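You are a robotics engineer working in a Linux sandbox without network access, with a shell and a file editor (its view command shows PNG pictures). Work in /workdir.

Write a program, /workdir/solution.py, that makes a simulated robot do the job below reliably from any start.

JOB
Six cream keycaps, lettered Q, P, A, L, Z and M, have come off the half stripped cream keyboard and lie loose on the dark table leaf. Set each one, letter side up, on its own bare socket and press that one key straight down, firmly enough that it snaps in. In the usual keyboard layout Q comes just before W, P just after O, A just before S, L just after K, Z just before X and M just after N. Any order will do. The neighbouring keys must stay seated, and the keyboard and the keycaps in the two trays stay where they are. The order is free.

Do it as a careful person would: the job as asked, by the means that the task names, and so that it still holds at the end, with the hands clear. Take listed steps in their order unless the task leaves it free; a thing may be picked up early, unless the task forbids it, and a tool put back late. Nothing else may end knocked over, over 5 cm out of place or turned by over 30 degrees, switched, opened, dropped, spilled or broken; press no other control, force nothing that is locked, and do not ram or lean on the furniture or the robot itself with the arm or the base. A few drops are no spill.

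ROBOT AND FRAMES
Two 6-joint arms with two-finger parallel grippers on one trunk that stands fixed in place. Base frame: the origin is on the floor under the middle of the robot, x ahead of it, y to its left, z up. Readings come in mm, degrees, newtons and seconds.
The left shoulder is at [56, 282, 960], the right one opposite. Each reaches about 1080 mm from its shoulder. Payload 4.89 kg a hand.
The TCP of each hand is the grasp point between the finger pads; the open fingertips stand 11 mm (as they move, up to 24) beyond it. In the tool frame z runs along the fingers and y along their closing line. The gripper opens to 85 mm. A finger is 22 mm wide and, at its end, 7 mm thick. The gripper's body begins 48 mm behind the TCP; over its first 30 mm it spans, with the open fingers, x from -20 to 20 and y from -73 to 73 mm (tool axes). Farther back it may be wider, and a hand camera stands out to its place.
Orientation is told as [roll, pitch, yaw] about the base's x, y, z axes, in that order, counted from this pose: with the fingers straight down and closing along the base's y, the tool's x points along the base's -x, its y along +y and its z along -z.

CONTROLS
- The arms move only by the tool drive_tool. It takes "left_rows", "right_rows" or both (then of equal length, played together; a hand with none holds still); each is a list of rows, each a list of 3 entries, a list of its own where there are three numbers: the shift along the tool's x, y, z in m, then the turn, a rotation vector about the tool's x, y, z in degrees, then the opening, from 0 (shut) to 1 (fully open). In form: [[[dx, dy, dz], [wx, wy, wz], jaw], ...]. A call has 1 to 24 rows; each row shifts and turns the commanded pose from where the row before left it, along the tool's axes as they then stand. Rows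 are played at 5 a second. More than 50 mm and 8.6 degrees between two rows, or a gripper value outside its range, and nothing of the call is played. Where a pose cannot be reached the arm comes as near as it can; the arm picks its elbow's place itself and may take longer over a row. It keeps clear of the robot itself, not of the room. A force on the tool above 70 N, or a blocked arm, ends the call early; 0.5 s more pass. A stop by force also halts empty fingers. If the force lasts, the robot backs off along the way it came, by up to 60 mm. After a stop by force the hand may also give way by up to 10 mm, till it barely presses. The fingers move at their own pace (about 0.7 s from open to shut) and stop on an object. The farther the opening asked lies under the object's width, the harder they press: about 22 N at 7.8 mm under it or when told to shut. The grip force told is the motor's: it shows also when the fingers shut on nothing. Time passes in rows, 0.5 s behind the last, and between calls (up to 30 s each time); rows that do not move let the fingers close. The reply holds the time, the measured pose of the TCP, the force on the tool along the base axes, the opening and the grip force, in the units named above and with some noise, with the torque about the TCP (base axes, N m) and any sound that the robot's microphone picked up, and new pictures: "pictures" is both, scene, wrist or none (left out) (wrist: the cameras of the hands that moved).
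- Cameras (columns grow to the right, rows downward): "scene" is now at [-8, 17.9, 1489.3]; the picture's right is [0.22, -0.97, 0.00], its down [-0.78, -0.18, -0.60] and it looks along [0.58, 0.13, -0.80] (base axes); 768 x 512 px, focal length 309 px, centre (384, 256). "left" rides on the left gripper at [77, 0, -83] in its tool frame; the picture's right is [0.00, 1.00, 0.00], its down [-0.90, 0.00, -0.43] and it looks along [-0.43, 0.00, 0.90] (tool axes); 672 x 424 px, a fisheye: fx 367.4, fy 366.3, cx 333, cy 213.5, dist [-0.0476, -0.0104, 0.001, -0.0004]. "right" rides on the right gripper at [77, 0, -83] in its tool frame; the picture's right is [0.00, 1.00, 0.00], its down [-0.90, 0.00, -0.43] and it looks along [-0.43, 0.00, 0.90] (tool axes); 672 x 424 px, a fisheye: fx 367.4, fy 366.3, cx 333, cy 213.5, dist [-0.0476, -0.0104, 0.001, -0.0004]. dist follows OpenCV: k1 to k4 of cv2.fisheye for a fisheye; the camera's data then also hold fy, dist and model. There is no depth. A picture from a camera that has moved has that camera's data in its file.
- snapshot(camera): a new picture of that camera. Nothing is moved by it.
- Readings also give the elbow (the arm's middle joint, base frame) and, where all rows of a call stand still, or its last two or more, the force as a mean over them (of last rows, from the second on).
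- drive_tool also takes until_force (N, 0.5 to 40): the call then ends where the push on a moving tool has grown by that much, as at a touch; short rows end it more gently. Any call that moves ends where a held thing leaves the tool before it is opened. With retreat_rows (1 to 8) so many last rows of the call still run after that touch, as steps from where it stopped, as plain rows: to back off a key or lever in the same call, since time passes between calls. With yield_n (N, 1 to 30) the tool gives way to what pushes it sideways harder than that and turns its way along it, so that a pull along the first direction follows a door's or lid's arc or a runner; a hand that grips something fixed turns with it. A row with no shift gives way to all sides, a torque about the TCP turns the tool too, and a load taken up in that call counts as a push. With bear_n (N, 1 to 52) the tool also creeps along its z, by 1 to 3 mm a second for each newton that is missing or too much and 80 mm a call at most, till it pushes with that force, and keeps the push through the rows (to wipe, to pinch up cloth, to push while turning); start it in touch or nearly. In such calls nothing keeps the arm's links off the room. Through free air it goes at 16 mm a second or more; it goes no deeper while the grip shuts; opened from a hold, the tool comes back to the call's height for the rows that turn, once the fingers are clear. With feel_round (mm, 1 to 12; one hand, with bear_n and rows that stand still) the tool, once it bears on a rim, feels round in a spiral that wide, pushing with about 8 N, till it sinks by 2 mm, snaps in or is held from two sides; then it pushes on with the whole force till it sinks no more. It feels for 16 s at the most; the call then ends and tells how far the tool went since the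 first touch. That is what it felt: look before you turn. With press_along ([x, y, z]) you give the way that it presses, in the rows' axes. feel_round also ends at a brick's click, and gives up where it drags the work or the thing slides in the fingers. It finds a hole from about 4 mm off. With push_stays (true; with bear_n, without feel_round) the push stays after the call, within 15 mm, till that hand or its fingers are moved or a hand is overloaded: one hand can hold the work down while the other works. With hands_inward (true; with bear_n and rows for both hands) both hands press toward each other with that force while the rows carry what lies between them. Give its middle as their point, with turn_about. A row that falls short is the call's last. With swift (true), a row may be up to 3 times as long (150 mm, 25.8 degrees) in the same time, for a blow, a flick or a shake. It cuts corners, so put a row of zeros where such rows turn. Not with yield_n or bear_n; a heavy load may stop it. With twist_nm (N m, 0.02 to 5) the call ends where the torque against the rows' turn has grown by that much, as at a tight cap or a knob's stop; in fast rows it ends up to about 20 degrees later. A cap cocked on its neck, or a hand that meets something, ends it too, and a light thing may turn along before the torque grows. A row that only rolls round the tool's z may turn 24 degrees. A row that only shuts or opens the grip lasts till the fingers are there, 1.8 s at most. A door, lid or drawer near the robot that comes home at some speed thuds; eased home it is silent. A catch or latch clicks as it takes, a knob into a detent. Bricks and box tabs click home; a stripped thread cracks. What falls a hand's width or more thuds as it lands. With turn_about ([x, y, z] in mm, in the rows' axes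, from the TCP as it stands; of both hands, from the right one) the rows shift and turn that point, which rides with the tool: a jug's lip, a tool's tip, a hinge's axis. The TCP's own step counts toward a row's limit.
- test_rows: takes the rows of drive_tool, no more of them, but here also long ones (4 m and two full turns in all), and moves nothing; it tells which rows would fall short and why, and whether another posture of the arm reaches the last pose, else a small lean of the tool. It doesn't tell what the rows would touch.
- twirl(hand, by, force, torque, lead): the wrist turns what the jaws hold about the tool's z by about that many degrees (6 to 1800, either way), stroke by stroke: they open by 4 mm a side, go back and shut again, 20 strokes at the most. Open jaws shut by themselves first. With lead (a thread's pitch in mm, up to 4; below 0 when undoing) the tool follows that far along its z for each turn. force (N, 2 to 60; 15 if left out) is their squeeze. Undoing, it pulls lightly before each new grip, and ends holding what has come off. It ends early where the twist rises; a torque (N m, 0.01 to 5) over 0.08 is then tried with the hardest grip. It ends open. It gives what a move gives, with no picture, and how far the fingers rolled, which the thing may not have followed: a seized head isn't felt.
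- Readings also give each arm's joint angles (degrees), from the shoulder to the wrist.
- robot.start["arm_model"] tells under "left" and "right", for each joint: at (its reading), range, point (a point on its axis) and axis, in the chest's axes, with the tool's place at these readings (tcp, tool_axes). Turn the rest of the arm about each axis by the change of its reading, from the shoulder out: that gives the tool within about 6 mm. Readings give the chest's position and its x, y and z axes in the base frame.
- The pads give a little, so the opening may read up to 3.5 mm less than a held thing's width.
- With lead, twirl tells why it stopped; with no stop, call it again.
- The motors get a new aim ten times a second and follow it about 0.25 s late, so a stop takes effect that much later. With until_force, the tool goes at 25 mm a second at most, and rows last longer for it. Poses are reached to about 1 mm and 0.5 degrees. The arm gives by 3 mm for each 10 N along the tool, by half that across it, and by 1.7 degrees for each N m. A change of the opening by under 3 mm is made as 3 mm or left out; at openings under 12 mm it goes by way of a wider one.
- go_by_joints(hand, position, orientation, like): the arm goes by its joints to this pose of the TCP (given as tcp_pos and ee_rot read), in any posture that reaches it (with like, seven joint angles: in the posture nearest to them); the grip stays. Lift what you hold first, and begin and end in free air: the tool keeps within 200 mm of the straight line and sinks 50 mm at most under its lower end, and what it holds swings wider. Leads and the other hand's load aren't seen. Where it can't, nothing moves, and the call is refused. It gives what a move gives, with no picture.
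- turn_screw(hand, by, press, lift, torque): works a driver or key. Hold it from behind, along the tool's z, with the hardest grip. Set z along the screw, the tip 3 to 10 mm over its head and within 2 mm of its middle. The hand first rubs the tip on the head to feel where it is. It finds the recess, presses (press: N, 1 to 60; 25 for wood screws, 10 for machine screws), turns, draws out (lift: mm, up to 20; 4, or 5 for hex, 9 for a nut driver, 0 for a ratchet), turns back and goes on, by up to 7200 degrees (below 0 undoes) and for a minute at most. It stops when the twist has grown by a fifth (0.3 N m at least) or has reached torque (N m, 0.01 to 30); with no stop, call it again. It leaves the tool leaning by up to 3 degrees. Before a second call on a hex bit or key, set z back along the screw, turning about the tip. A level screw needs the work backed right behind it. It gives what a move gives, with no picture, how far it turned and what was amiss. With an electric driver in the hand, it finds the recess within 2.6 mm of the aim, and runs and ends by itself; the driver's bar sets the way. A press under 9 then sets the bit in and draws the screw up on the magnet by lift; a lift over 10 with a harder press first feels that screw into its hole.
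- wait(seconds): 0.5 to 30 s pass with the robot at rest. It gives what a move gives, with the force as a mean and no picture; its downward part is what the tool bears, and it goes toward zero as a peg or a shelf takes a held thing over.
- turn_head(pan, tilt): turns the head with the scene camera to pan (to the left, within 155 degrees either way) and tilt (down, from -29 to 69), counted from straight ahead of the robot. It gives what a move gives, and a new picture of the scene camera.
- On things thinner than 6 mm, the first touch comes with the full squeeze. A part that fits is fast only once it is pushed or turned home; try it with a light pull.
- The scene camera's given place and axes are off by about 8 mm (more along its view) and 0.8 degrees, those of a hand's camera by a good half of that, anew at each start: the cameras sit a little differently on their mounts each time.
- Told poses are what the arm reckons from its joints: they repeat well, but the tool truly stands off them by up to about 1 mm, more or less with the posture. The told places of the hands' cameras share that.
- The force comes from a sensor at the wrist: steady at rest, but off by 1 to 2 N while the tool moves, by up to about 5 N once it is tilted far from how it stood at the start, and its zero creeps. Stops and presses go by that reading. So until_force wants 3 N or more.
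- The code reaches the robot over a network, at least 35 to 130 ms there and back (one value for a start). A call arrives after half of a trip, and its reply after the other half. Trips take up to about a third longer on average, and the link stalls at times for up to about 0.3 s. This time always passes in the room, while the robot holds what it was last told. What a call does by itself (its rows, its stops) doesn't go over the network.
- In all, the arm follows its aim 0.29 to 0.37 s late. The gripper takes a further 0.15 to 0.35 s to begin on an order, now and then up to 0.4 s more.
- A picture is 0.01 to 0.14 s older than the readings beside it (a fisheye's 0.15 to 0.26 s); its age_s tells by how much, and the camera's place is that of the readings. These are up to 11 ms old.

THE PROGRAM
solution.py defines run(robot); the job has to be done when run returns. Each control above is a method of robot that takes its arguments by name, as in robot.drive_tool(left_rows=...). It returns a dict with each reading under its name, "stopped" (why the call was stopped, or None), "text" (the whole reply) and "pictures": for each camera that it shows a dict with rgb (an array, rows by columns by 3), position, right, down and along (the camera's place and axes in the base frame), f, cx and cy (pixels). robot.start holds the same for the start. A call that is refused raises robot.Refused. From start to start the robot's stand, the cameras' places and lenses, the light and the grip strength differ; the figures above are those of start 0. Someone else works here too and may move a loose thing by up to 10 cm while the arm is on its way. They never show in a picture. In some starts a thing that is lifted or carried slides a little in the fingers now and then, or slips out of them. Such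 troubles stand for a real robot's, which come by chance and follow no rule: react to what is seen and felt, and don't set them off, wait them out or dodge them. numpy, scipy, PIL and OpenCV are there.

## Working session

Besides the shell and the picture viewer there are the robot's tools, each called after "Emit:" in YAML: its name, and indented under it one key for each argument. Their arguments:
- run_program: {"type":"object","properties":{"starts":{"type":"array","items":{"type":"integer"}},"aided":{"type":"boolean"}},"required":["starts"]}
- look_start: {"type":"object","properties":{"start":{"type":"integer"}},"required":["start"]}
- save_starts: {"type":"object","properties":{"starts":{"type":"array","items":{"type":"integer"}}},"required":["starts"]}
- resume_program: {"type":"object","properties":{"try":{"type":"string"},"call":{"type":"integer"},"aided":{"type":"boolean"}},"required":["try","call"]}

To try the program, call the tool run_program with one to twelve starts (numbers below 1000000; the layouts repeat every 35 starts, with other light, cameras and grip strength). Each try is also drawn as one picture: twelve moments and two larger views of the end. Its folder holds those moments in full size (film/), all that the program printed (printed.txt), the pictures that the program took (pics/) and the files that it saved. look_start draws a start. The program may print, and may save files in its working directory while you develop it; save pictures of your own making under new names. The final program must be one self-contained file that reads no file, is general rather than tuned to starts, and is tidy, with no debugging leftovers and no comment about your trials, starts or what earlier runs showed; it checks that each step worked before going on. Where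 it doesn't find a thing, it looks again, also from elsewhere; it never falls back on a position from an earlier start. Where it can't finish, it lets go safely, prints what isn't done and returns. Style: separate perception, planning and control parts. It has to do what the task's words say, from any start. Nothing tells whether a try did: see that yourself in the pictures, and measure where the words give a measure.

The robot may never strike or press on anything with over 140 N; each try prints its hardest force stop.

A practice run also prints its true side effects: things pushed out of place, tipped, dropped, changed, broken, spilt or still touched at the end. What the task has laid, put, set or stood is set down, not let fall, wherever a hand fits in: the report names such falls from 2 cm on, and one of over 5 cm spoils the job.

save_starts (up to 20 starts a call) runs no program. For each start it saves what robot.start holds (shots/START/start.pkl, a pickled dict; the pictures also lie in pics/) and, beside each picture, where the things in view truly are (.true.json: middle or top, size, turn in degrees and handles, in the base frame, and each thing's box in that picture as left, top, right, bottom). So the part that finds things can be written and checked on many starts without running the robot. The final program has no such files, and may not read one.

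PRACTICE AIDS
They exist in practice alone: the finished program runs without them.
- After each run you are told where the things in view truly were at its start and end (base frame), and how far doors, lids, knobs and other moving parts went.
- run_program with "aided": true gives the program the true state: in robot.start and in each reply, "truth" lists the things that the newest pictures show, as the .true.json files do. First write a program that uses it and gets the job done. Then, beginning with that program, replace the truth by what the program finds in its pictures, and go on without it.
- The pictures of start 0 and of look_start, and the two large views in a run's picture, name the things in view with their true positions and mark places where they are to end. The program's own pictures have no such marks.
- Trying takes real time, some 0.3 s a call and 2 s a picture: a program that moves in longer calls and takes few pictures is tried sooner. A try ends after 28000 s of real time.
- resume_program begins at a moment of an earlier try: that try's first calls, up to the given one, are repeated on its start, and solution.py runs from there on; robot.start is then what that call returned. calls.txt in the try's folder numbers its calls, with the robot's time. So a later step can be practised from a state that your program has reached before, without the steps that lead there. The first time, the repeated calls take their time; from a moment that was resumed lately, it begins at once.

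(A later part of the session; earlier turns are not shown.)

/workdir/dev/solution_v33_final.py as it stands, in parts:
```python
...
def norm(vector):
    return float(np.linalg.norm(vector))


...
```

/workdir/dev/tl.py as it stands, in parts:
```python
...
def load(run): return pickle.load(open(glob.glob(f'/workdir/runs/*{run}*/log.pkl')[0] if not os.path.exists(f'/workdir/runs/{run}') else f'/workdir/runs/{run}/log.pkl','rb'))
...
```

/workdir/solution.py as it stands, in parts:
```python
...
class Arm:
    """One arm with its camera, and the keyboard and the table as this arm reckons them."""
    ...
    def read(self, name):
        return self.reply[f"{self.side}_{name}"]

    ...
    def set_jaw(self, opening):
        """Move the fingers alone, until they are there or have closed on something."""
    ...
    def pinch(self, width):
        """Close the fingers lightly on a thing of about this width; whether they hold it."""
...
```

Emit:
run_program:
  starts: [105,141,177,213,249,302,338,374,410,451,470,509]

```text
start 105: the program ran to its end; ended at 336 s after 181 calls; force stops 0; side effects: none; picture: runs/033_start105/film.png
truly, at the start (base frame, mm): half stripped keyboard middle [843.0, 50.0, 790.0], turned -90.0 degrees; keycap middle [730.0, 280.0, 785.0], turned -90.0 degrees; keycap middle [730.0, -180.0, 785.0], turned -90.0 degrees; keycap middle [790.0, 350.0, 785.0], turned -90.0 degrees; keycap middle [790.0, -280.0, 785.0], turned -90.0 degrees; keycap middle [850.0, 280.0, 785.0], turned -90.0 degrees; keycap middle [850.0, -180.0, 785.0], turned -90.0 degrees; keycap middle [809.0, 118.0, 805.0], turned -90.0 degrees; keycap middle [827.0, 127.0, 807.0], turned -90.0 degrees; keycap middle [846.0, 132.0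, 808.0], turned -90.0 degrees; keycap middle [809.0, 99.0, 805.0], turned -90.0 degrees; keycap middle [827.0, 108.0, 807.0], turned -90.0 degrees; keycap middle [846.0, 113.0, 808.0], turned -90.0 degrees; keycap middle [846.0, -1.0, 808.0], turned -90.0 degrees; keycap middle [827.0, 13.0, 807.0], turned -90.0 degrees; keycap middle [809.0, 80.0, 805.0], turned -90.0 degrees
truly, at the end (base frame, mm): half stripped keyboard middle [843.0, 50.0, 790.0], turned -90.0 degrees; keycap middle [809.0, 137.0, 805.0], turned -90.0 degrees; keycap middle [828.0, 146.0, 807.0], turned -90.0 degrees; keycap middle [847.0, 150.0, 808.0], turned -90.0 degrees; keycap middle [809.0, 118.0, 805.0], turned -90.0 degrees; keycap middle [828.0, 127.0, 807.0], turned -90.0 degrees; keycap middle [847.0, 131.0, 808.0], turned -90.0 degrees; keycap middle [809.0, 99.0, 805.0], turned -90.0 degrees; keycap middle [828.0, 108.0, 807.0], turned -90.0 degrees; keycap middle [847.0, 112.0, 808.0], turned -90.0 degrees; keycap middle [809.0, 80.0, 805.0], turned -90.0 degrees; keycap middle [828.0, 89.0, 807.0], turned -90.0 degrees
All caps are seated.

start 141: the program ran to its end; ended at 298 s after 169 calls; force stops 0; side effects: none; picture: runs/033_start141/film.png
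truly, at the start (base frame, mm): half stripped keyboard middle [843.0, -50.0, 790.0], turned -90.0 degrees; keycap middle [730.0, 180.0, 785.0], turned -90.0 degrees; keycap middle [790.0, 250.0, 785.0], turned -90.0 degrees; keycap middle [850.0, 180.0, 785.0], turned -90.0 degrees; keycap middle [730.0, -280.0, 785.0], turned -90.0 degrees; keycap middle [790.0, -380.0, 785.0], turned -90.0 degrees; keycap middle [809.0, 18.0, 805.0], turned -90.0 degrees; keycap middle [827.0, 27.0, 807.0], turned -90.0 degrees; keycap middle [846.0, 32.0, 808.0], turned -90.0 degrees; keycap middle [809.0, -1.0, 805.0], turned -90.0 degrees; keycap middle [827.0, 8.0, 807.0], turned -90.0 degrees; keycap middle [846.0, 13.0, 808.0], turned -90.0 degrees; keycap middle [809.0, -20.0, 805.0], turned -90.0 degrees; keycap middle [827.0, -11.0, 807.0], turned -90.0 degrees; keycap middle [850.0, -280.0, 785.0], turned -90.0 degrees; keycap middle [846.0, -6.0, 808.0], turned -90.0 degrees
truly, at the end (base frame, mm): half stripped keyboard middle [843.0, -50.0, 790.0], turned -90.0 degrees; keycap middle [828.0, -106.0, 807.0], turned -89.0 degrees; keycap middle [847.0, -121.0, 808.0], turned -90.0 degrees; keycap middle [809.0, -77.0, 805.0], turned -91.0 degrees; keycap middle [847.0, -102.0, 808.0], turned -90.0 degrees; keycap middle [828.0, -87.0, 807.0], turned -90.0 degrees
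truly, parts that move: pliers handle turns from 0 (shut) to 32 (open) degrees: 0 at the start, 0 to 0 on the way, 0 at the end
All caps are seated.

start 177: the program ran to its end; ended at 321 s after 172 calls; force stops 0; side effects: none; picture: runs/033_start177/film.png
truly, at the start (base frame, mm): half stripped keyboard middle [843.0, 0.0, 790.0], turned -90.0 degrees; keycap middle [730.0, -230.0, 785.0], turned -90.0 degrees; keycap middle [730.0, 230.0, 785.0], turned -90.0 degrees; keycap middle [790.0, -330.0, 785.0], turned -90.0 degrees; keycap middle [790.0, 300.0, 785.0], turned -90.0 degrees; keycap middle [809.0, 68.0, 805.0], turned -90.0 degrees; keycap middle [827.0, 77.0, 807.0], turned -90.0 degrees; keycap middle [809.0, 49.0, 805.0], turned -90.0 degrees; keycap middle [827.0, 58.0, 807.0], turned -90.0 degrees; keycap middle [846.0, 82.0, 808.0], turned -90.0 degrees; keycap middle [809.0, 30.0, 805.0], turned -90.0 degrees; keycap middle [850.0, 230.0, 785.0], turned -90.0 degrees; keycap middle [827.0, 39.0, 807.0], turned -90.0 degrees; keycap middle [846.0, 63.0, 808.0], turned -90.0 degrees; keycap middle [809.0, 11.0, 805.0], turned -90.0 degrees; keycap middle [850.0, -230.0, 785.0], turned -90.0 degrees
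truly, at the end (base frame, mm): half stripped keyboard middle [843.0, 0.0, 790.0], turned -90.0 degrees; keycap middle [809.0, 87.0, 805.0], turned -90.0 degrees; keycap middle [828.0, 96.0, 807.0], turned -90.0 degrees; keycap middle [847.0, 101.0, 808.0], turned -90.0 degrees
All caps are seated.

start 213: the program ran to its end; ended at 324 s after 172 calls; force stops 0; side effects: none; picture: runs/033_start213/film.png
truly, at the start (base frame, mm): half stripped keyboard middle [843.0, 50.0, 790.0], turned -90.0 degrees; keycap middle [730.0, -180.0, 785.0], turned -90.0 degrees; keycap middle [790.0, -280.0, 785.0], turned -90.0 degrees; keycap middle [730.0, 280.0, 785.0], turned -90.0 degrees; keycap middle [790.0, 350.0, 785.0], turned -90.0 degrees; keycap middle [850.0, -180.0, 785.0], turned -90.0 degrees; keycap middle [850.0, 280.0, 785.0], turned -90.0 degrees; keycap middle [827.0, 13.0, 807.0], turned -90.0 degrees; keycap middle [846.0, -1.0, 808.0], turned -90.0 degrees; keycap middle [809.0, 42.0, 805.0], turned -90.0 degrees; keycap middle [827.0, 32.0, 807.0], turned -90.0 degrees; keycap middle [846.0, 18.0, 808.0], turned -90.0 degrees; keycap middle [809.0, 118.0, 805.0], turned -90.0 degrees; keycap middle [827.0, 127.0, 807.0], turned -90.0 degrees; keycap middle [809.0, 61.0, 805.0], turned -90.0 degrees; keycap middle [827.0, 51.0, 807.0], turned -90.0 degrees
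truly, at the end (base frame, mm): half stripped keyboard middle [843.0, 50.0, 790.0], turned -90.0 degrees; keycap middle [809.0, 137.0, 805.0], turned -90.0 degrees; keycap middle [828.0, 146.0, 807.0], turned -90.0 degrees; keycap middle [847.0, 150.0, 808.0], turned -90.0 degrees; keycap middle [809.0, 118.0, 805.0], turned -90.0 degrees; keycap middle [828.0, 127.0, 807.0], turned -90.0 degrees; keycap middle [847.0, 131.0, 808.0], turned -90.0 degrees; keycap middle [809.0, 99.0, 805.0], turned -90.0 degrees; keycap middle [828.0, 108.0, 807.0], turned -90.0 degrees; keycap middle [847.0, 112.0, 808.0], turned -90.0 degrees; keycap middle [809.0, 80.0, 805.0], turned -90.0 degrees; keycap middle [828.0, 89.0, 807.0], turned -90.0 degrees
All caps are seated.

start 249: the program ran to its end; ended at 325 s after 177 calls; force stops 0; side effects: none; picture: runs/033_start249/film.png
truly, at the start (base frame, mm): half stripped keyboard middle [843.0, -50.0, 790.0], turned -90.0 degrees; keycap middle [790.0, 250.0, 785.0], turned -90.0 degrees; keycap middle [730.0, 180.0, 785.0], turned -90.0 degrees; keycap middle [730.0, -280.0, 785.0], turned -90.0 degrees; keycap middle [850.0, 180.0, 785.0], turned -90.0 degrees; keycap middle [790.0, -380.0, 785.0], turned -90.0 degrees; keycap middle [850.0, -280.0, 785.0], turned -90.0 degrees; keycap middle [827.0, -87.0, 807.0], turned -90.0 degrees; keycap middle [809.0, -58.0, 805.0], turned -90.0 degrees; keycap middle [846.0, -101.0, 808.0], turned -90.0 degrees; keycap middle [827.0, -68.0, 807.0], turned -90.0 degrees; keycap middle [827.0, 27.0, 807.0], turned -90.0 degrees; keycap middle [809.0, 18.0, 805.0], turned -90.0 degrees; keycap middle [846.0, -82.0, 808.0], turned -90.0 degrees;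 keycap middle [809.0, -39.0, 805.0], turned -90.0 degrees; keycap middle [846.0, 32.0, 808.0], turned -90.0 degrees
truly, at the end (base frame, mm): half stripped keyboard middle [843.0, -50.0, 790.0], turned -90.0 degrees; keycap middle [828.0, -106.0, 807.0], turned -90.0 degrees; keycap middle [847.0, -120.0, 808.0], turned -90.0 degrees; keycap middle [809.0, -77.0, 805.0], turned -90.0 degrees; keycap middle [847.0, -101.0, 808.0], turned -90.0 degrees; keycap middle [828.0, -87.0, 807.0], turned -90.0 degrees
All caps are seated.

start 302: the program ran to its end; ended at 300 s after 167 calls; force stops 0; side effects: none; picture: runs/033_start302/film.png
truly, at the start (base frame, mm): half stripped keyboard middle [843.0, -50.0, 790.0], turned -90.0 degrees; keycap middle [730.0, -280.0, 785.0], turned -90.0 degrees; keycap middle [730.0, 180.0, 785.0], turned -90.0 degrees; keycap middle [790.0, -380.0, 785.0], turned -90.0 degrees; keycap middle [850.0, -280.0, 785.0], turned -90.0 degrees; keycap middle [809.0, 18.0, 805.0], turned -90.0 degrees; keycap middle [790.0, 250.0, 785.0], turned -90.0 degrees; keycap middle [809.0, -1.0, 805.0], turned -90.0 degrees; keycap middle [846.0, -101.0, 808.0], turned -90.0 degrees; keycap middle [827.0, 27.0, 807.0], turned -90.0 degrees; keycap middle [809.0, -20.0, 805.0], turned -90.0 degrees; keycap middle [827.0, 8.0, 807.0], turned -90.0 degrees; keycap middle [846.0, 32.0, 808.0], turned -90.0 degrees; keycap middle [827.0, -11.0, 807.0], turned -90.0 degrees; keycap middle [846.0, 13.0, 808.0], turned -90.0 degrees; keycap middle [827.0, -30.0, 807.0], turned -90.0 degrees
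truly, at the end (base frame, mm): half stripped keyboard middle [843.0, -50.0, 790.0], turned -90.0 degrees; keycap middle [828.0, -106.0, 807.0], turned -93.0 degrees; keycap middle [847.0, -120.0, 808.0], turned -90.0 degrees; keycap middle [809.0, -77.0, 805.0], turned -91.0 degrees; keycap middle [847.0, -101.0, 808.0], turned -90.0 degrees; keycap middle [828.0, -87.0, 807.0], turned -90.0 degrees
All caps are seated.

start 338: the program ran to its end; ended at 295 s after 162 calls; force stops 0; side effects: none; picture: runs/033_start338/film.png
truly, at the start (base frame, mm): half stripped keyboard middle [843.0, 0.0, 790.0], turned -90.0 degrees; keycap middle [790.0, -330.0, 785.0], turned -90.0 degrees; keycap middle [730.0, 230.0, 785.0], turned -90.0 degrees; keycap middle [730.0, -230.0, 785.0], turned -90.0 degrees; keycap middle [790.0, 300.0, 785.0], turned -90.0 degrees; keycap middle [850.0, -230.0, 785.0], turned -90.0 degrees; keycap middle [809.0, 68.0, 805.0], turned -90.0 degrees; keycap middle [809.0, 49.0, 805.0], turned -90.0 degrees; keycap middle [827.0, 77.0, 807.0], turned -90.0 degrees; keycap middle [850.0, 230.0, 785.0], turned -90.0 degrees; keycap middle [827.0, 58.0, 807.0], turned -90.0 degrees; keycap middle [809.0, 30.0, 805.0], turned -90.0 degrees; keycap middle [846.0, 82.0, 808.0], turned -90.0 degrees; keycap middle [827.0, 39.0, 807.0], turned -90.0 degrees; keycap middle [809.0, 11.0, 805.0], turned -90.0 degrees; keycap middle [846.0, 63.0, 808.0], turned -90.0 degrees
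truly, at the end (base frame, mm): half stripped keyboard middle [843.0, 0.0, 790.0], turned -90.0 degrees; keycap middle [809.0, 87.0, 805.0], turned -90.0 degrees; keycap middle [828.0, 96.0, 807.0], turned -90.0 degrees; keycap middle [847.0, 101.0, 808.0], turned -90.0 degrees
All caps are seated.

start 374: the program ran to its end; ended at 312 s after 167 calls; force stops 0; side effects: none; picture: runs/033_start374/film.png
truly, at the start (base frame, mm): half stripped keyboard middle [843.0, -50.0, 790.0], turned -90.0 degrees; keycap middle [730.0, -280.0, 785.0], turned -90.0 degrees; keycap middle [730.0, 180.0, 785.0], turned -90.0 degrees; keycap middle [790.0, 250.0, 785.0], turned -90.0 degrees; keycap middle [790.0, -380.0, 785.0], turned -90.0 degrees; keycap middle [850.0, 180.0, 785.0], turned -90.0 degrees; keycap middle [850.0, -280.0, 785.0], turned -90.0 degrees; keycap middle [809.0, 18.0, 805.0], turned -90.0 degrees; keycap middle [827.0, 27.0, 807.0], turned -90.0 degrees; keycap middle [846.0, 32.0, 808.0], turned -90.0 degrees; keycap middle [809.0, -1.0, 805.0], turned -90.0 degrees; keycap middle [827.0, 8.0, 807.0], turned -90.0 degrees; keycap middle [827.0, -87.0, 807.0], turned -90.0 degrees; keycap middle [846.0, 13.0, 808.0], turned -90.0 degrees; keycap middle [846.0, -101.0, 808.0], turned -90.0 degrees; keycap middle [809.0, -58.0, 805.0], turned -90.0 degrees
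truly, at the end (base frame, mm): half stripped keyboard middle [843.0, -50.0, 790.0], turned -90.0 degrees; keycap middle [828.0, -106.0, 807.0], turned -91.0 degrees; keycap middle [847.0, -120.0, 808.0], turned -89.0 degrees; keycap middle [809.0, -77.0, 805.0], turned -90.0 degrees; keycap middle [847.0, -101.0, 808.0], turned -90.0 degrees; keycap middle [828.0, -87.0, 807.0], turned -90.0 degrees
All caps are seated.

start 410: the program ran to its end; ended at 358 s after 193 calls; force stops 0; side effects: none; picture: runs/033_start410/film.png
truly, at the start (base frame, mm): half stripped keyboard middle [843.0, 0.0, 790.0], turned -90.0 degrees; keycap middle [730.0, 230.0, 785.0], turned -90.0 degrees; keycap middle [790.0, 300.0, 785.0], turned -90.0 degrees; keycap middle [809.0, 68.0, 805.0], turned -90.0 degrees; keycap middle [850.0, 230.0, 785.0], turned -90.0 degrees; keycap middle [827.0, 77.0, 807.0], turned -90.0 degrees; keycap middle [809.0, 49.0, 805.0], turned -90.0 degrees; keycap middle [730.0, -230.0, 785.0], turned -90.0 degrees; keycap middle [846.0, 82.0, 808.0], turned -90.0 degrees; keycap middle [809.0, 30.0, 805.0], turned -90.0 degrees; keycap middle [846.0, 63.0, 808.0], turned -90.0 degrees; keycap middle [809.0, 11.0, 805.0], turned -90.0 degrees; keycap middle [809.0, -8.0, 805.0], turned -90.0 degrees; keycap middle [827.0, 1.0, 807.0], turned -90.0 degrees; keycap middle [846.0, 6.0, 808.0], turned -90.0 degrees; keycap middle [827.0, -18.0, 807.0], turned -90.0 degrees
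truly, at the end (base frame, mm): half stripped keyboard middle [843.0, 0.0, 790.0], turned -90.0 degrees; keycap middle [809.0, 87.0, 805.0], turned -90.0 degrees; keycap middle [828.0, 96.0, 807.0], turned -90.0 degrees; keycap middle [847.0, 101.0, 808.0], turned -90.0 degrees
Trouble: the fingers missed a cap.
All caps are seated.

start 451: the program ran to its end; ended at 309 s after 164 calls; force stops 0; side effects: none; picture: runs/033_start451/film.png
truly, at the start (base frame, mm): half stripped keyboard middle [843.0, 0.0, 790.0], turned -90.0 degrees; keycap middle [730.0, 230.0, 785.0], turned -90.0 degrees; keycap middle [730.0, -230.0, 785.0], turned -90.0 degrees; keycap middle [790.0, 300.0, 785.0], turned -90.0 degrees; keycap middle [790.0, -330.0, 785.0], turned -90.0 degrees; keycap middle [809.0, 68.0, 805.0], turned -90.0 degrees; keycap middle [809.0, 49.0, 805.0], turned -90.0 degrees; keycap middle [827.0, 77.0, 807.0], turned -90.0 degrees; keycap middle [850.0, 230.0, 785.0], turned -90.0 degrees
truly, at the end (base frame, mm): half stripped keyboard middle [843.0, 0.0, 790.0], turned -90.0 degrees; keycap middle [809.0, 87.0, 805.0], turned -90.0 degrees; keycap middle [828.0, 96.0, 807.0], turned -91.0 degrees; keycap middle [847.0, 101.0, 808.0], turned -90.0 degrees
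All caps are seated.

start 470: the program ran to its end; ended at 310 s after 170 calls; force stops 0; side effects: none; picture: runs/033_start470/film.png
truly, at the start (base frame, mm): half stripped keyboard middle [843.0, 50.0, 790.0], turned -90.0 degrees; keycap middle [730.0, -180.0, 785.0], turned -90.0 degrees; keycap middle [790.0, -280.0, 785.0], turned -90.0 degrees; keycap middle [850.0, -180.0, 785.0], turned -90.0 degrees; keycap middle [730.0, 280.0, 785.0], turned -90.0 degrees; keycap middle [809.0, 42.0, 805.0], turned -90.0 degrees; keycap middle [827.0, 32.0, 807.0], turned -90.0 degrees; keycap middle [790.0, 350.0, 785.0], turned -90.0 degrees; keycap middle [809.0, 118.0, 805.0], turned -90.0 degrees; keycap middle [809.0, 61.0, 805.0], turned -90.0 degrees; keycap middle [809.0, 99.0, 805.0], turned -90.0 degrees; keycap middle [827.0, 51.0, 807.0], turned -90.0 degrees; keycap middle [827.0, 127.0, 807.0], turned -90.0 degrees
truly, at the end (base frame, mm): half stripped keyboard middle [843.0, 50.0, 790.0], turned -90.0 degrees; keycap middle [809.0, 137.0, 805.0], turned -90.0 degrees; keycap middle [828.0, 146.0, 807.0], turned -91.0 degrees; keycap middle [847.0, 151.0, 808.0], turned -91.0 degrees; keycap middle [809.0, 118.0, 805.0], turned -90.0 degrees; keycap middle [828.0, 127.0, 807.0], turned -90.0 degrees; keycap middle [847.0, 132.0, 808.0], turned -90.0 degrees; keycap middle [809.0, 99.0, 805.0], turned -90.0 degrees; keycap middle [828.0, 108.0, 807.0], turned -90.0 degrees; keycap middle [847.0, 113.0, 808.0], turned -90.0 degrees; keycap middle [809.0, 80.0, 805.0], turned -90.0 degrees; keycap middle [828.0, 89.0, 807.0], turned -90.0 degrees
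All caps are seated.

start 509: the program ran to its end; ended at 303 s after 170 calls; force stops 0; side effects: none; picture: runs/033_start509/film.png
truly, at the start (base frame, mm): half stripped keyboard middle [843.0, -50.0, 790.0], turned -90.0 degrees; keycap middle [730.0, -280.0, 785.0], turned -90.0 degrees; keycap middle [790.0, -380.0, 785.0], turned -90.0 degrees; keycap middle [730.0, 180.0, 785.0], turned -90.0 degrees; keycap middle [850.0, -280.0, 785.0], turned -90.0 degrees; keycap middle [790.0, 250.0, 785.0], turned -90.0 degrees; keycap middle [809.0, 18.0, 805.0], turned -90.0 degrees; keycap middle [850.0, 180.0, 785.0], turned -90.0 degrees; keycap middle [827.0, 27.0, 807.0], turned -90.0 degrees; keycap middle [809.0, -1.0, 805.0], turned -90.0 degrees; keycap middle [827.0, 8.0, 807.0], turned -90.0 degrees; keycap middle [846.0, 32.0, 808.0], turned -90.0 degrees; keycap middle [809.0, -20.0, 805.0], turned -90.0 degrees; keycap middle [827.0, -11.0, 807.0], turned -90.0 degrees; keycap middle [846.0, 13.0, 808.0], turned -90.0 degrees; keycap middle [846.0, -101.0, 808.0], turned -90.0 degrees
truly, at the end (base frame, mm): half stripped keyboard middle [843.0, -50.0, 790.0], turned -90.0 degrees; keycap middle [828.0, -106.0, 807.0], turned -90.0 degrees; keycap middle [847.0, -120.0, 808.0], turned -90.0 degrees; keycap middle [809.0, -77.0, 805.0], turned -90.0 degrees; keycap middle [847.0, -101.0, 808.0], turned -90.0 degrees; keycap middle [828.0, -87.0, 807.0], turned -90.0 degrees
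All caps are seated.
```

```bash
cd /workdir && ls runs/033_start410/pics | tr '\n' ' ' | sed 's/[0-9]*_[a-z]*\.json//g' | cut -c1-1500; echo; cat > dev/ends.py <<'E'
import glob,sys,cv2,numpy as np
ims=[]
for d in sorted(glob.glob(f'/workdir/runs/{sys.argv[1]}*')):
    pair=[]
    for h in('left','right'):
        f=sorted(glob.glob(f'{d}/pics/*_{h}.png'))[-1]
        im=cv2.imread(f)[::-1,::-1][110:290,196:476].copy()
        pair.append(im)
    im=np.hstack(pair);cv2.putText(im,d.split('start')[-1],(4,174),0,.6,(0,255,255),2);ims.append(im)
cv2.imwrite('/workdir/dev/ends.png',np.vstack([np.hstack(ims[i:i+3]) for i in range(0,len(ims),3)]))
E
python dev/ends.py 033
```

```text
 000_left.png  000_right.png  000_scene.png  003_scene.png  004_left.png  006_left.png  007_left.png  008_left.png  010_left.png  011_left.png  013_left.png  015_left.png  016_left.png  018_left.png  022_left.png  025_left.png  031_left.png  035_left.png  048_left.png  049_left.png  052_left.png  056_left.png  060_left.png  073_left.png  074_left.png  077_left.png  083_left.png  087_left.png  098_left.png  101_right.png  102_right.png  104_right.png  105_right.png  106_right.png  107_right.png  109_right.png  110_right.png  112_right.png  113_right.png  117_right.png  120_right.png  139_right.png  140_right.png  142_right.png  145_right.png  150_right.png  153_right.png  163_right.png  164_right.png  167_right.png  172_right.png  175_right.png  187_right.png  189_right.png  192_right.png  195_right.png  196_right.png  201_right.png  204_right.png  211_right.png  214_right.png  226_right.png 
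```

View /workdir/dev/ends.png

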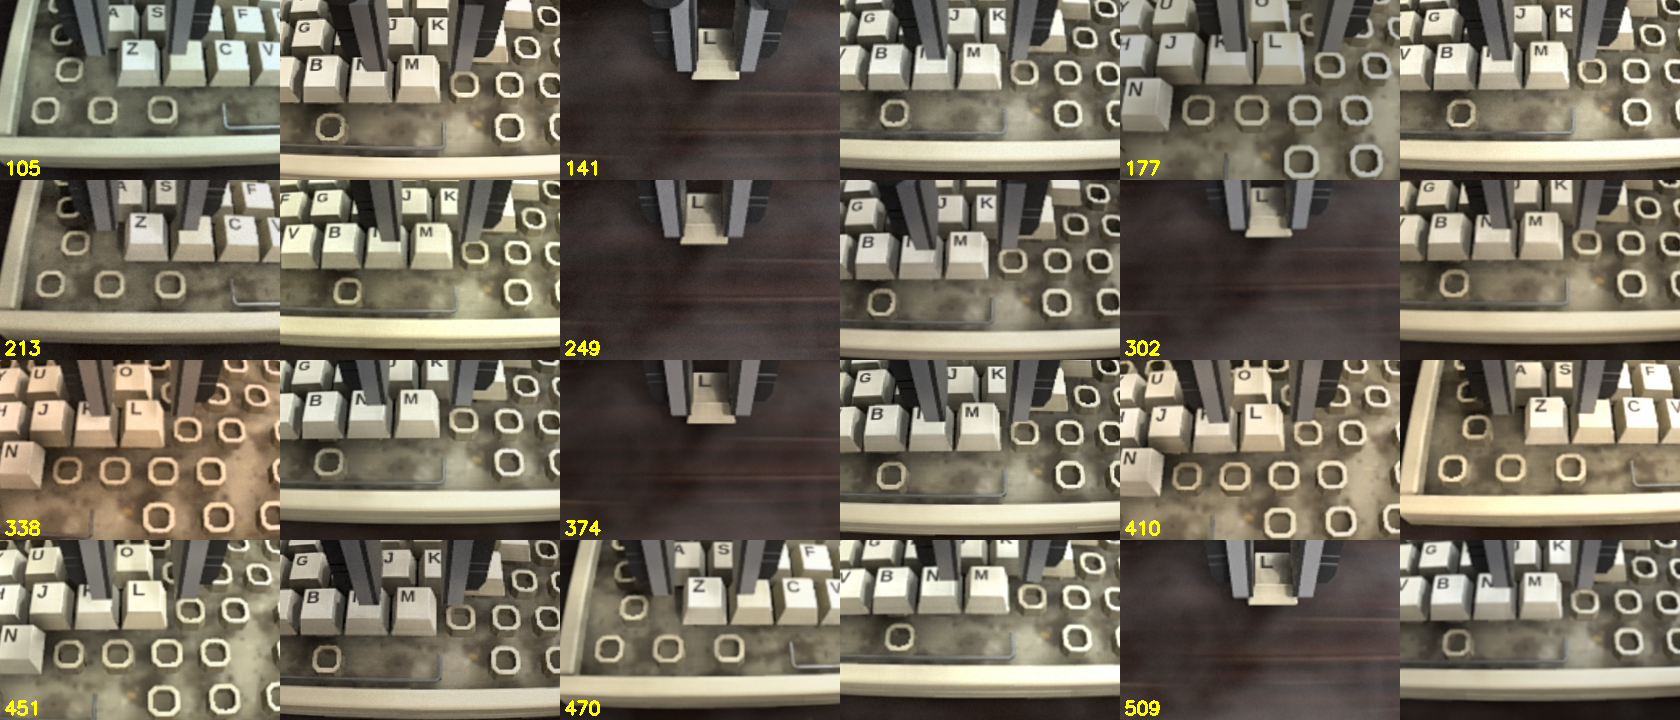

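```bash
cd /workdir && cat > dev/ends2.py <<'E'
import glob,sys,cv2,json,os,numpy as np
rows=[]
for d in sorted(glob.glob(f'/workdir/runs/{sys.argv[1]}*')):
    fs=[f for f in sorted(glob.glob(f'{d}/pics/*.png')) if 'scene' not in f];ims=[]
    P=[np.array(json.load(open(f[:-4]+'.json'))['position']) for f in fs];N=[int(os.path.basename(f)[:3]) for f in fs]
    for i in range(1,len(fs)):
        if np.linalg.norm(P[i]-P[i-1])<4 and N[i]-N[i-1]>5: ims.append(cv2.imread(fs[i])[::-1,::-1][118:228,266:406].copy())
    print(d[-3:],len(ims),end='; ')
    im=np.hstack((ims+[np.zeros_like(ims[0])]*6)[:6]);cv2.putText(im,d.split('start')[-1],(2,106),0,.5,(0,255,255),2);rows.append(im)
cv2.imwrite('/workdir/dev/ends.png',np.vstack([np.hstack(rows[i:i+2]) for i in range(0,len(rows),2)]))
E
python dev/ends2.py 033
python - <<'E'
import cv2,numpy as np
ims=[cv2.imread(f'/workdir/runs/033_start410/pics/{n}_right.png')[::-1,::-1][60:300,176:496].copy() for n in(117,120,189,192,195,201)]
for im,n in zip(ims,(117,120,189,192,195,201)): cv2.putText(im,str(n),(2,232),0,.6,(0,255,255),2)
cv2.imwrite('/workdir/dev/m.png',np.vstack([np.hstack(ims[:3]),np.hstack(ims[3:])]))
E
sed -n '100,122p' runs/033_start410/calls.txt | tr '\n' ';'
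```

```text
105 6; 141 6; 177 6; 213 6; 249 6; 302 6; 338 6; 374 6; 410 6; 451 6; 470 6; 509 6; 100 195.7 s drive_tool;101 197.5 s drive_tool;102 198.8 s drive_tool;103 200.6 s drive_tool;104 201.9 s drive_tool;105 203.7 s drive_tool;106 205.0 s drive_tool;107 206.4 s drive_tool;108 207.7 s drive_tool;109 209.7 s drive_tool;110 211.1 s drive_tool;111 212.4 s drive_tool;112 214.8 s drive_tool;113 217.3 s drive_tool;114 219.3 s drive_tool;115 219.5 s test_rows;116 219.7 s test_rows;117 221.3 s drive_tool;118 223.3 s drive_tool;119 225.0 s drive_tool;120 230.6 s drive_tool;121 231.7 s drive_tool;122 233.4 s drive_tool;
```

View /workdir/dev/ends.png

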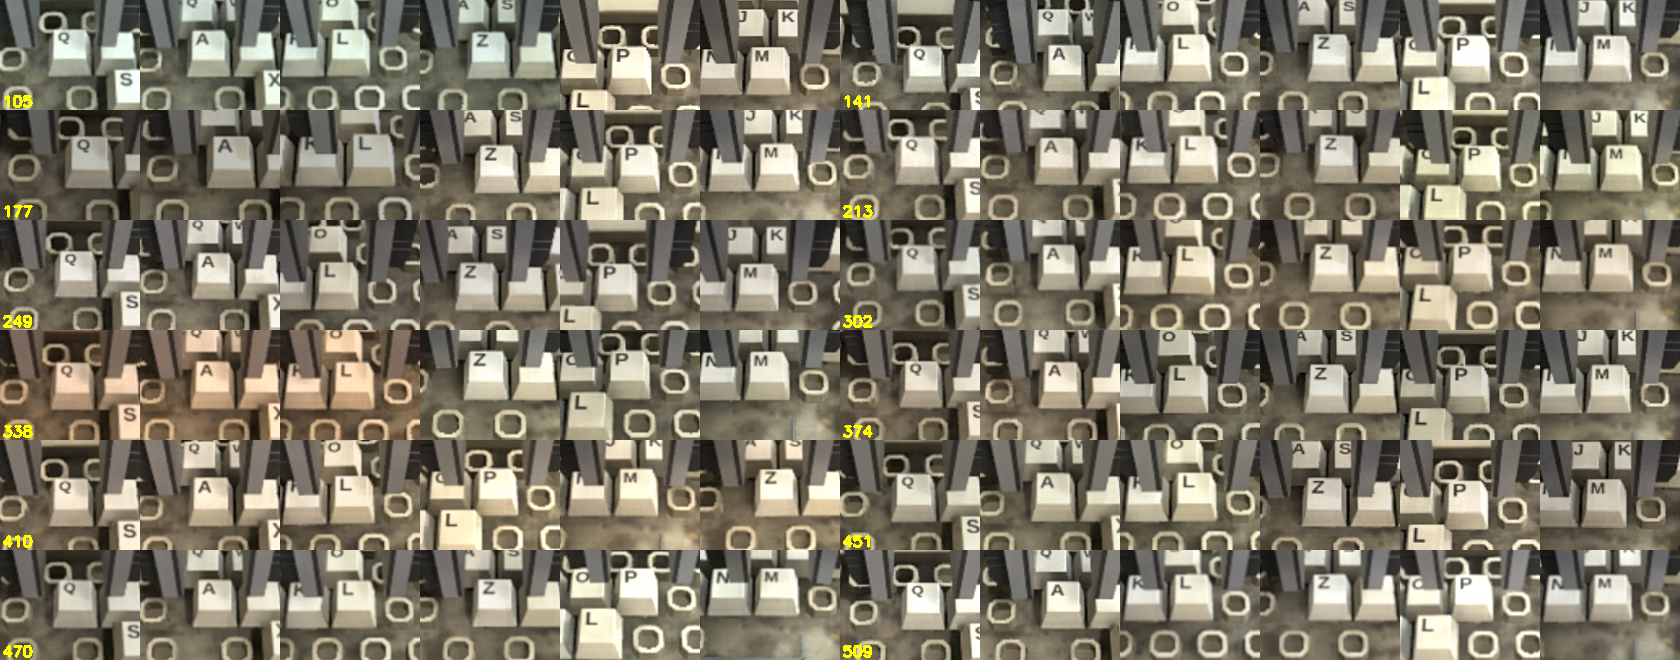

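View /workdir/dev/m.png

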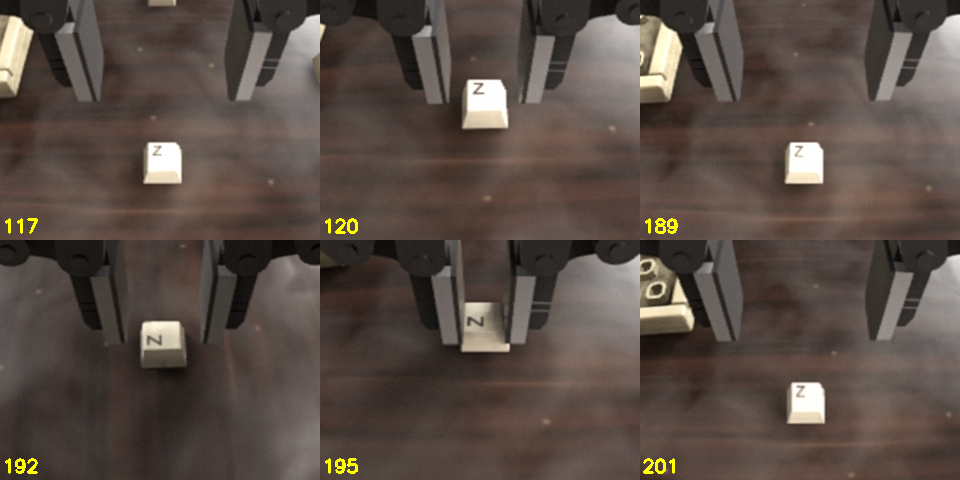

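```bash
cd /workdir && sed -n '116,140p' runs/033_start410/calls.txt | tr '\n' ';' | sed 's/ s drive_tool//g'; cat >> solution.py <<'E'


def run(robot):
    arm = Arm(robot, "right")
    print(arm.read("tcp_pos"), arm.read("opening"))
    drive = arm.drive
    def logged(rows, **k):
        r = drive(rows, **k)
        print(f"ask {arm.jaw:.2f} o {arm.read('opening')} f {arm.read('finger_force')} t {arm.reply['time']} {arm.reply['stopped'] or ''}")
        return r
    arm.drive = logged
    for _ in range(3):
        print(arm.pinch(15.0)); arm.set_jaw(25)
E
```

```text
116 219.7 s test_rows;117 221.3;118 223.3;119 225.0;120 230.6;121 231.7;122 233.4;123 235.3;124 236.9;125 238.6;126 240.1;127 241.7;128 243.0;129 244.4;130 245.7;131 247.1;132 248.4;133 250.0;134 252.3;135 252.4 s test_rows;136 252.7 s test_rows;137 254.2;138 256.2;139 258.0;140 263.5;
```

Emit:
resume_program:
  try: "033_start410"
  call: 118

```text
start 410: the program ran to its end; ended at 237 s after 8 calls; force stops 0; side effects: none; picture: runs/034_start410/film.png
truly, at the start (base frame, mm): half stripped keyboard middle [843.0, 0.0, 790.0], turned -90.0 degrees; keycap middle [730.0, 230.0, 785.0], turned -90.0 degrees; keycap middle [790.0, 300.0, 785.0], turned -90.0 degrees; keycap middle [809.0, 68.0, 805.0], turned -90.0 degrees; keycap middle [850.0, 230.0, 785.0], turned -90.0 degrees; keycap middle [827.0, 77.0, 807.0], turned -90.0 degrees; keycap middle [809.0, 49.0, 805.0], turned -90.0 degrees; keycap middle [730.0, -230.0, 785.0], turned -90.0 degrees; keycap middle [846.0, 82.0, 808.0], turned -90.0 degrees; keycap middle [809.0, 30.0, 805.0], turned -90.0 degrees; keycap middle [846.0, 63.0, 808.0], turned -90.0 degrees; keycap middle [809.0, 11.0,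 805.0], turned -90.0 degrees; keycap middle [809.0, -8.0, 805.0], turned -90.0 degrees; keycap middle [827.0, 1.0, 807.0], turned -90.0 degrees; keycap middle [846.0, 6.0, 808.0], turned -90.0 degrees; keycap middle [827.0, -18.0, 807.0], turned -90.0 degrees
truly, at the end (base frame, mm): half stripped keyboard middle [843.0, 0.0, 790.0], turned -90.0 degrees; keycap middle [790.0, -329.0, 785.0], turned -90.0 degrees; keycap middle [850.0, -230.0, 785.0], turned -90.0 degrees; keycap middle [733.0, -222.0, 785.0], turned -91.0 degrees; short chipboard strip middle [1053.0, -377.0, 808.0], turned 180.0 degrees; keycap middle [828.0, -56.0, 807.0], turned -90.0 degrees; keycap middle [847.0, -51.0, 808.0], turned -90.0 degrees; keycap middle [828.0, -37.0, 807.0], turned -90.0 degrees; keycap middle [809.0, -8.0, 805.0], turned -90.0 degrees; keycap middle [809.0, 11.0, 805.0], turned -90.0 degrees; keycap middle [809.0, 30.0, 805.0], turned -90.0 degrees; keycap middle [809.0, 49.0, 805.0], turned -90.0 degrees; keycap middle [847.0, 63.0, 808.0], turned -90.0 degrees; keycap middle [809.0, 68.0, 805.0], turned -90.0 degrees; dark hardwood block middle [1122.0, -95.0, 792.0], turned -89.0 degrees; keycap middle [828.0, 77.0, 807.0], turned -90.0 degrees
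[789.1, -329.2, 809.3] 24.8
ask 13.00 o 14.0 f 3.9 t 225.0 
True
ask 25.00 o 24.5 f 0.0 t 227.0 
ask 13.00 o 13.5 f 4.0 t 228.7 
True
ask 25.00 o 25.5 f 0.2 t 230.3 
ask 13.00 o 13.5 f 0.2 t 232.0 
ask 17.40 o 17.5 f 0.1 t 233.4 
ask 12.40 o 13.5 f 3.5 t 234.9 
True
ask 25.00 o 25.2 f 0.1 t 236.7
```

```bash
cd /workdir && sed -n '90,116p' runs/033_start410/calls.txt | tr '\n' ';' | sed 's/ s drive_tool//g'; python - <<'E'
import cv2,numpy as np,glob,json
for n in (117,120,189):
    print(n,json.load(open(f'/workdir/runs/033_start410/pics/{n}_right.json'))['position'])
E
```

```text
90 181.7;91 183.2;92 184.9;93 185.1 s test_rows;94 185.4 s test_rows;95 186.9;96 188.9;97 190.7;98 192.8;99 194.4;100 195.7;101 197.5;102 198.8;103 200.6;104 201.9;105 203.7;106 205.0;107 206.4;108 207.7;109 209.7;110 211.1;111 212.4;112 214.8;113 217.3;114 219.3;115 219.5 s test_rows;116 219.7 s test_rows;117 [662.1, -230.8, 939.9]
120 [652.2, -228.9, 904.7]
189 [665.0, -222.3, 940.3]
```

```bash
cd /workdir && cp dev/solution_v33_final.py solution.py && cmp dev/solution_v33_final.py solution.py && echo same && wc -l solution.py && grep -n "^def run" solution.py && python -c "import ast;ast.parse(open('solution.py').read());print('parses')" && grep -nE "open\(|truth|pickle|np\.load|imread|imwrite" solution.py; tail -40 solution.py
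```

```text
same
1508 solution.py
1505:def run(robot):
parses
        arm.move(tool_over(frame, CAP_HEIGHT + 14, 0))
        if not snapped:
            raise Trouble(f"{letter} did not snap in")

    # Troubles and the end

    def free_hand(self):
        """Put down what the working hand still holds, and lift the hand clear."""
        arm = self.arm
        if arm is None or arm.keyboard is None:
            return False
        holding = arm.holding
        arm.rise(arm.tips[2] + 5)
        if self.hold and (holding or arm.holding):
            self.set_aside(arm.aim.p)
        self.hold = None
        arm.rise(arm.table + TRAVEL_HEIGHT)
        return True

    def recover(self):
        if self.free_hand() and self.rough_keyboard:
            self.survey_near()

    def finish(self):
        """Bring both hands clear and tell how the job stands."""
        arms = sorted(self.arms, key=lambda each: each is not self.arm)
        for step in (self.free_hand, *(arm.park for arm in arms)):
            try:
                step()
            except (Trouble, self.robot.Refused) as trouble:
                print(f"Trouble: {trouble}.")
        if any("pop" in sound for arm in self.arms for sound in arm.sounds):
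            print("A key was heard to pop and may no longer be seated.")
        print(f"Not seated: {', '.join(self.missing)}." if self.missing else "All caps are seated.")


def run(robot):
    job = Job(robot)
    job.do()
    job.finish()
```

Emit:
run_program:
  starts: [1313,2718,4242]
  aided: false

```text
start 1313: the program ran to its end; ended at 309 s after 172 calls; force stops 0; side effects: none; picture: runs/035_start1313/film.png
truly, at the start (base frame, mm): half stripped keyboard middle [843.0, 50.0, 790.0], turned -90.0 degrees; keycap middle [730.0, -180.0, 785.0], turned -90.0 degrees; keycap middle [790.0, -280.0, 785.0], turned -90.0 degrees; keycap middle [730.0, 280.0, 785.0], turned -90.0 degrees; keycap middle [850.0, -180.0, 785.0], turned -90.0 degrees; keycap middle [809.0, 118.0, 805.0], turned -90.0 degrees; keycap middle [790.0, 350.0, 785.0], turned -90.0 degrees; keycap middle [809.0, 99.0, 805.0], turned -90.0 degrees; keycap middle [827.0, 127.0, 807.0], turned -90.0 degrees; keycap middle [809.0, 80.0, 805.0], turned -90.0 degrees; keycap middle [827.0, 13.0, 807.0], turned -90.0 degrees; keycap middle [827.0, 108.0, 807.0], turned -90.0 degrees; keycap middle [846.0, -1.0, 808.0], turned -90.0 degrees; keycap middle [809.0, 61.0, 805.0], turned -90.0 degrees; keycap middle [809.0, 42.0, 805.0], turned -90.0 degrees; keycap middle [827.0, 89.0, 807.0], turned -90.0 degrees
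truly, at the end (base frame, mm): half stripped keyboard middle [843.0, 50.0, 790.0], turned -90.0 degrees; keycap middle [809.0, 137.0, 805.0], turned -91.0 degrees; keycap middle [828.0, 146.0, 807.0], turned -90.0 degrees; keycap middle [847.0, 150.0, 808.0], turned -90.0 degrees; keycap middle [809.0, 118.0, 805.0], turned -90.0 degrees; keycap middle [828.0, 127.0, 807.0], turned -90.0 degrees; keycap middle [847.0, 131.0, 808.0], turned -90.0 degrees; keycap middle [809.0, 99.0, 805.0], turned -90.0 degrees; keycap middle [828.0, 108.0, 807.0], turned -90.0 degrees; keycap middle [847.0, 112.0, 808.0], turned -90.0 degrees; keycap middle [809.0, 80.0, 805.0], turned -90.0 degrees; keycap middle [828.0, 89.0, 807.0], turned -90.0 degrees
All caps are seated.

start 2718: the program ran to its end; ended at 300 s after 161 calls; force stops 0; side effects: none; picture: runs/035_start2718/film.png
truly, at the start (base frame, mm): half stripped keyboard middle [843.0, 0.0, 790.0], turned -90.0 degrees; keycap middle [730.0, -230.0, 785.0], turned -90.0 degrees; keycap middle [730.0, 230.0, 785.0], turned -90.0 degrees; keycap middle [809.0, 68.0, 805.0], turned -90.0 degrees; keycap middle [790.0, -330.0, 785.0], turned -90.0 degrees; keycap middle [809.0, 49.0, 805.0], turned -90.0 degrees; keycap middle [790.0, 300.0, 785.0], turned -90.0 degrees; keycap middle [827.0, 77.0, 807.0], turned -90.0 degrees; keycap middle [827.0, 58.0, 807.0], turned -90.0 degrees; keycap middle [809.0, 30.0, 805.0], turned -90.0 degrees; keycap middle [846.0, 82.0, 808.0], turned -90.0 degrees; keycap middle [827.0, 39.0, 807.0], turned -90.0 degrees; keycap middle [846.0, 63.0, 808.0], turned -90.0 degrees; keycap middle [850.0, 230.0, 785.0], turned -90.0 degrees; keycap middle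 [827.0, -37.0, 807.0], turned -90.0 degrees; keycap middle [850.0, -230.0, 785.0], turned -90.0 degrees
truly, at the end (base frame, mm): half stripped keyboard middle [843.0, 0.0, 790.0], turned -90.0 degrees; keycap middle [809.0, 87.0, 805.0], turned -90.0 degrees; keycap middle [828.0, 96.0, 807.0], turned -90.0 degrees; keycap middle [847.0, 100.0, 808.0], turned -90.0 degrees
All caps are seated.

start 4242: the program ran to its end; ended at 311 s after 168 calls; force stops 0; side effects: none; picture: runs/035_start4242/film.png
truly, at the start (base frame, mm): half stripped keyboard middle [843.0, -50.0, 790.0], turned -90.0 degrees; keycap middle [730.0, 180.0, 785.0], turned -90.0 degrees; keycap middle [730.0, -280.0, 785.0], turned -90.0 degrees; keycap middle [790.0, 250.0, 785.0], turned -90.0 degrees; keycap middle [809.0, 18.0, 805.0], turned -90.0 degrees; keycap middle [809.0, -1.0, 805.0], turned -90.0 degrees; keycap middle [827.0, 27.0, 807.0], turned -90.0 degrees; keycap middle [809.0, -20.0, 805.0], turned -90.0 degrees; keycap middle [827.0, 8.0, 807.0], turned -90.0 degrees; keycap middle [809.0, -58.0, 805.0], turned -90.0 degrees; keycap middle [846.0, 32.0, 808.0], turned -90.0 degrees; keycap middle [827.0, -87.0, 807.0], turned -90.0 degrees; keycap middle [850.0, 180.0, 785.0], turned -90.0 degrees; keycap middle [809.0, -39.0, 805.0], turned -90.0 degrees; keycap middle [827.0, -11.0, 807.0], turned -90.0 degrees; keycap middle [846.0, 13.0, 808.0], turned -90.0 degrees
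truly, at the end (base frame, mm): half stripped keyboard middle [843.0, -50.0, 790.0], turned -90.0 degrees; keycap middle [828.0, -106.0, 807.0], turned -90.0 degrees; keycap middle [847.0, -120.0, 808.0], turned -90.0 degrees; keycap middle [809.0, -77.0, 805.0], turned -90.0 degrees; keycap middle [847.0, -101.0, 808.0], turned -90.0 degrees; keycap middle [828.0, -87.0, 807.0], turned -90.0 degrees
All caps are seated.
```

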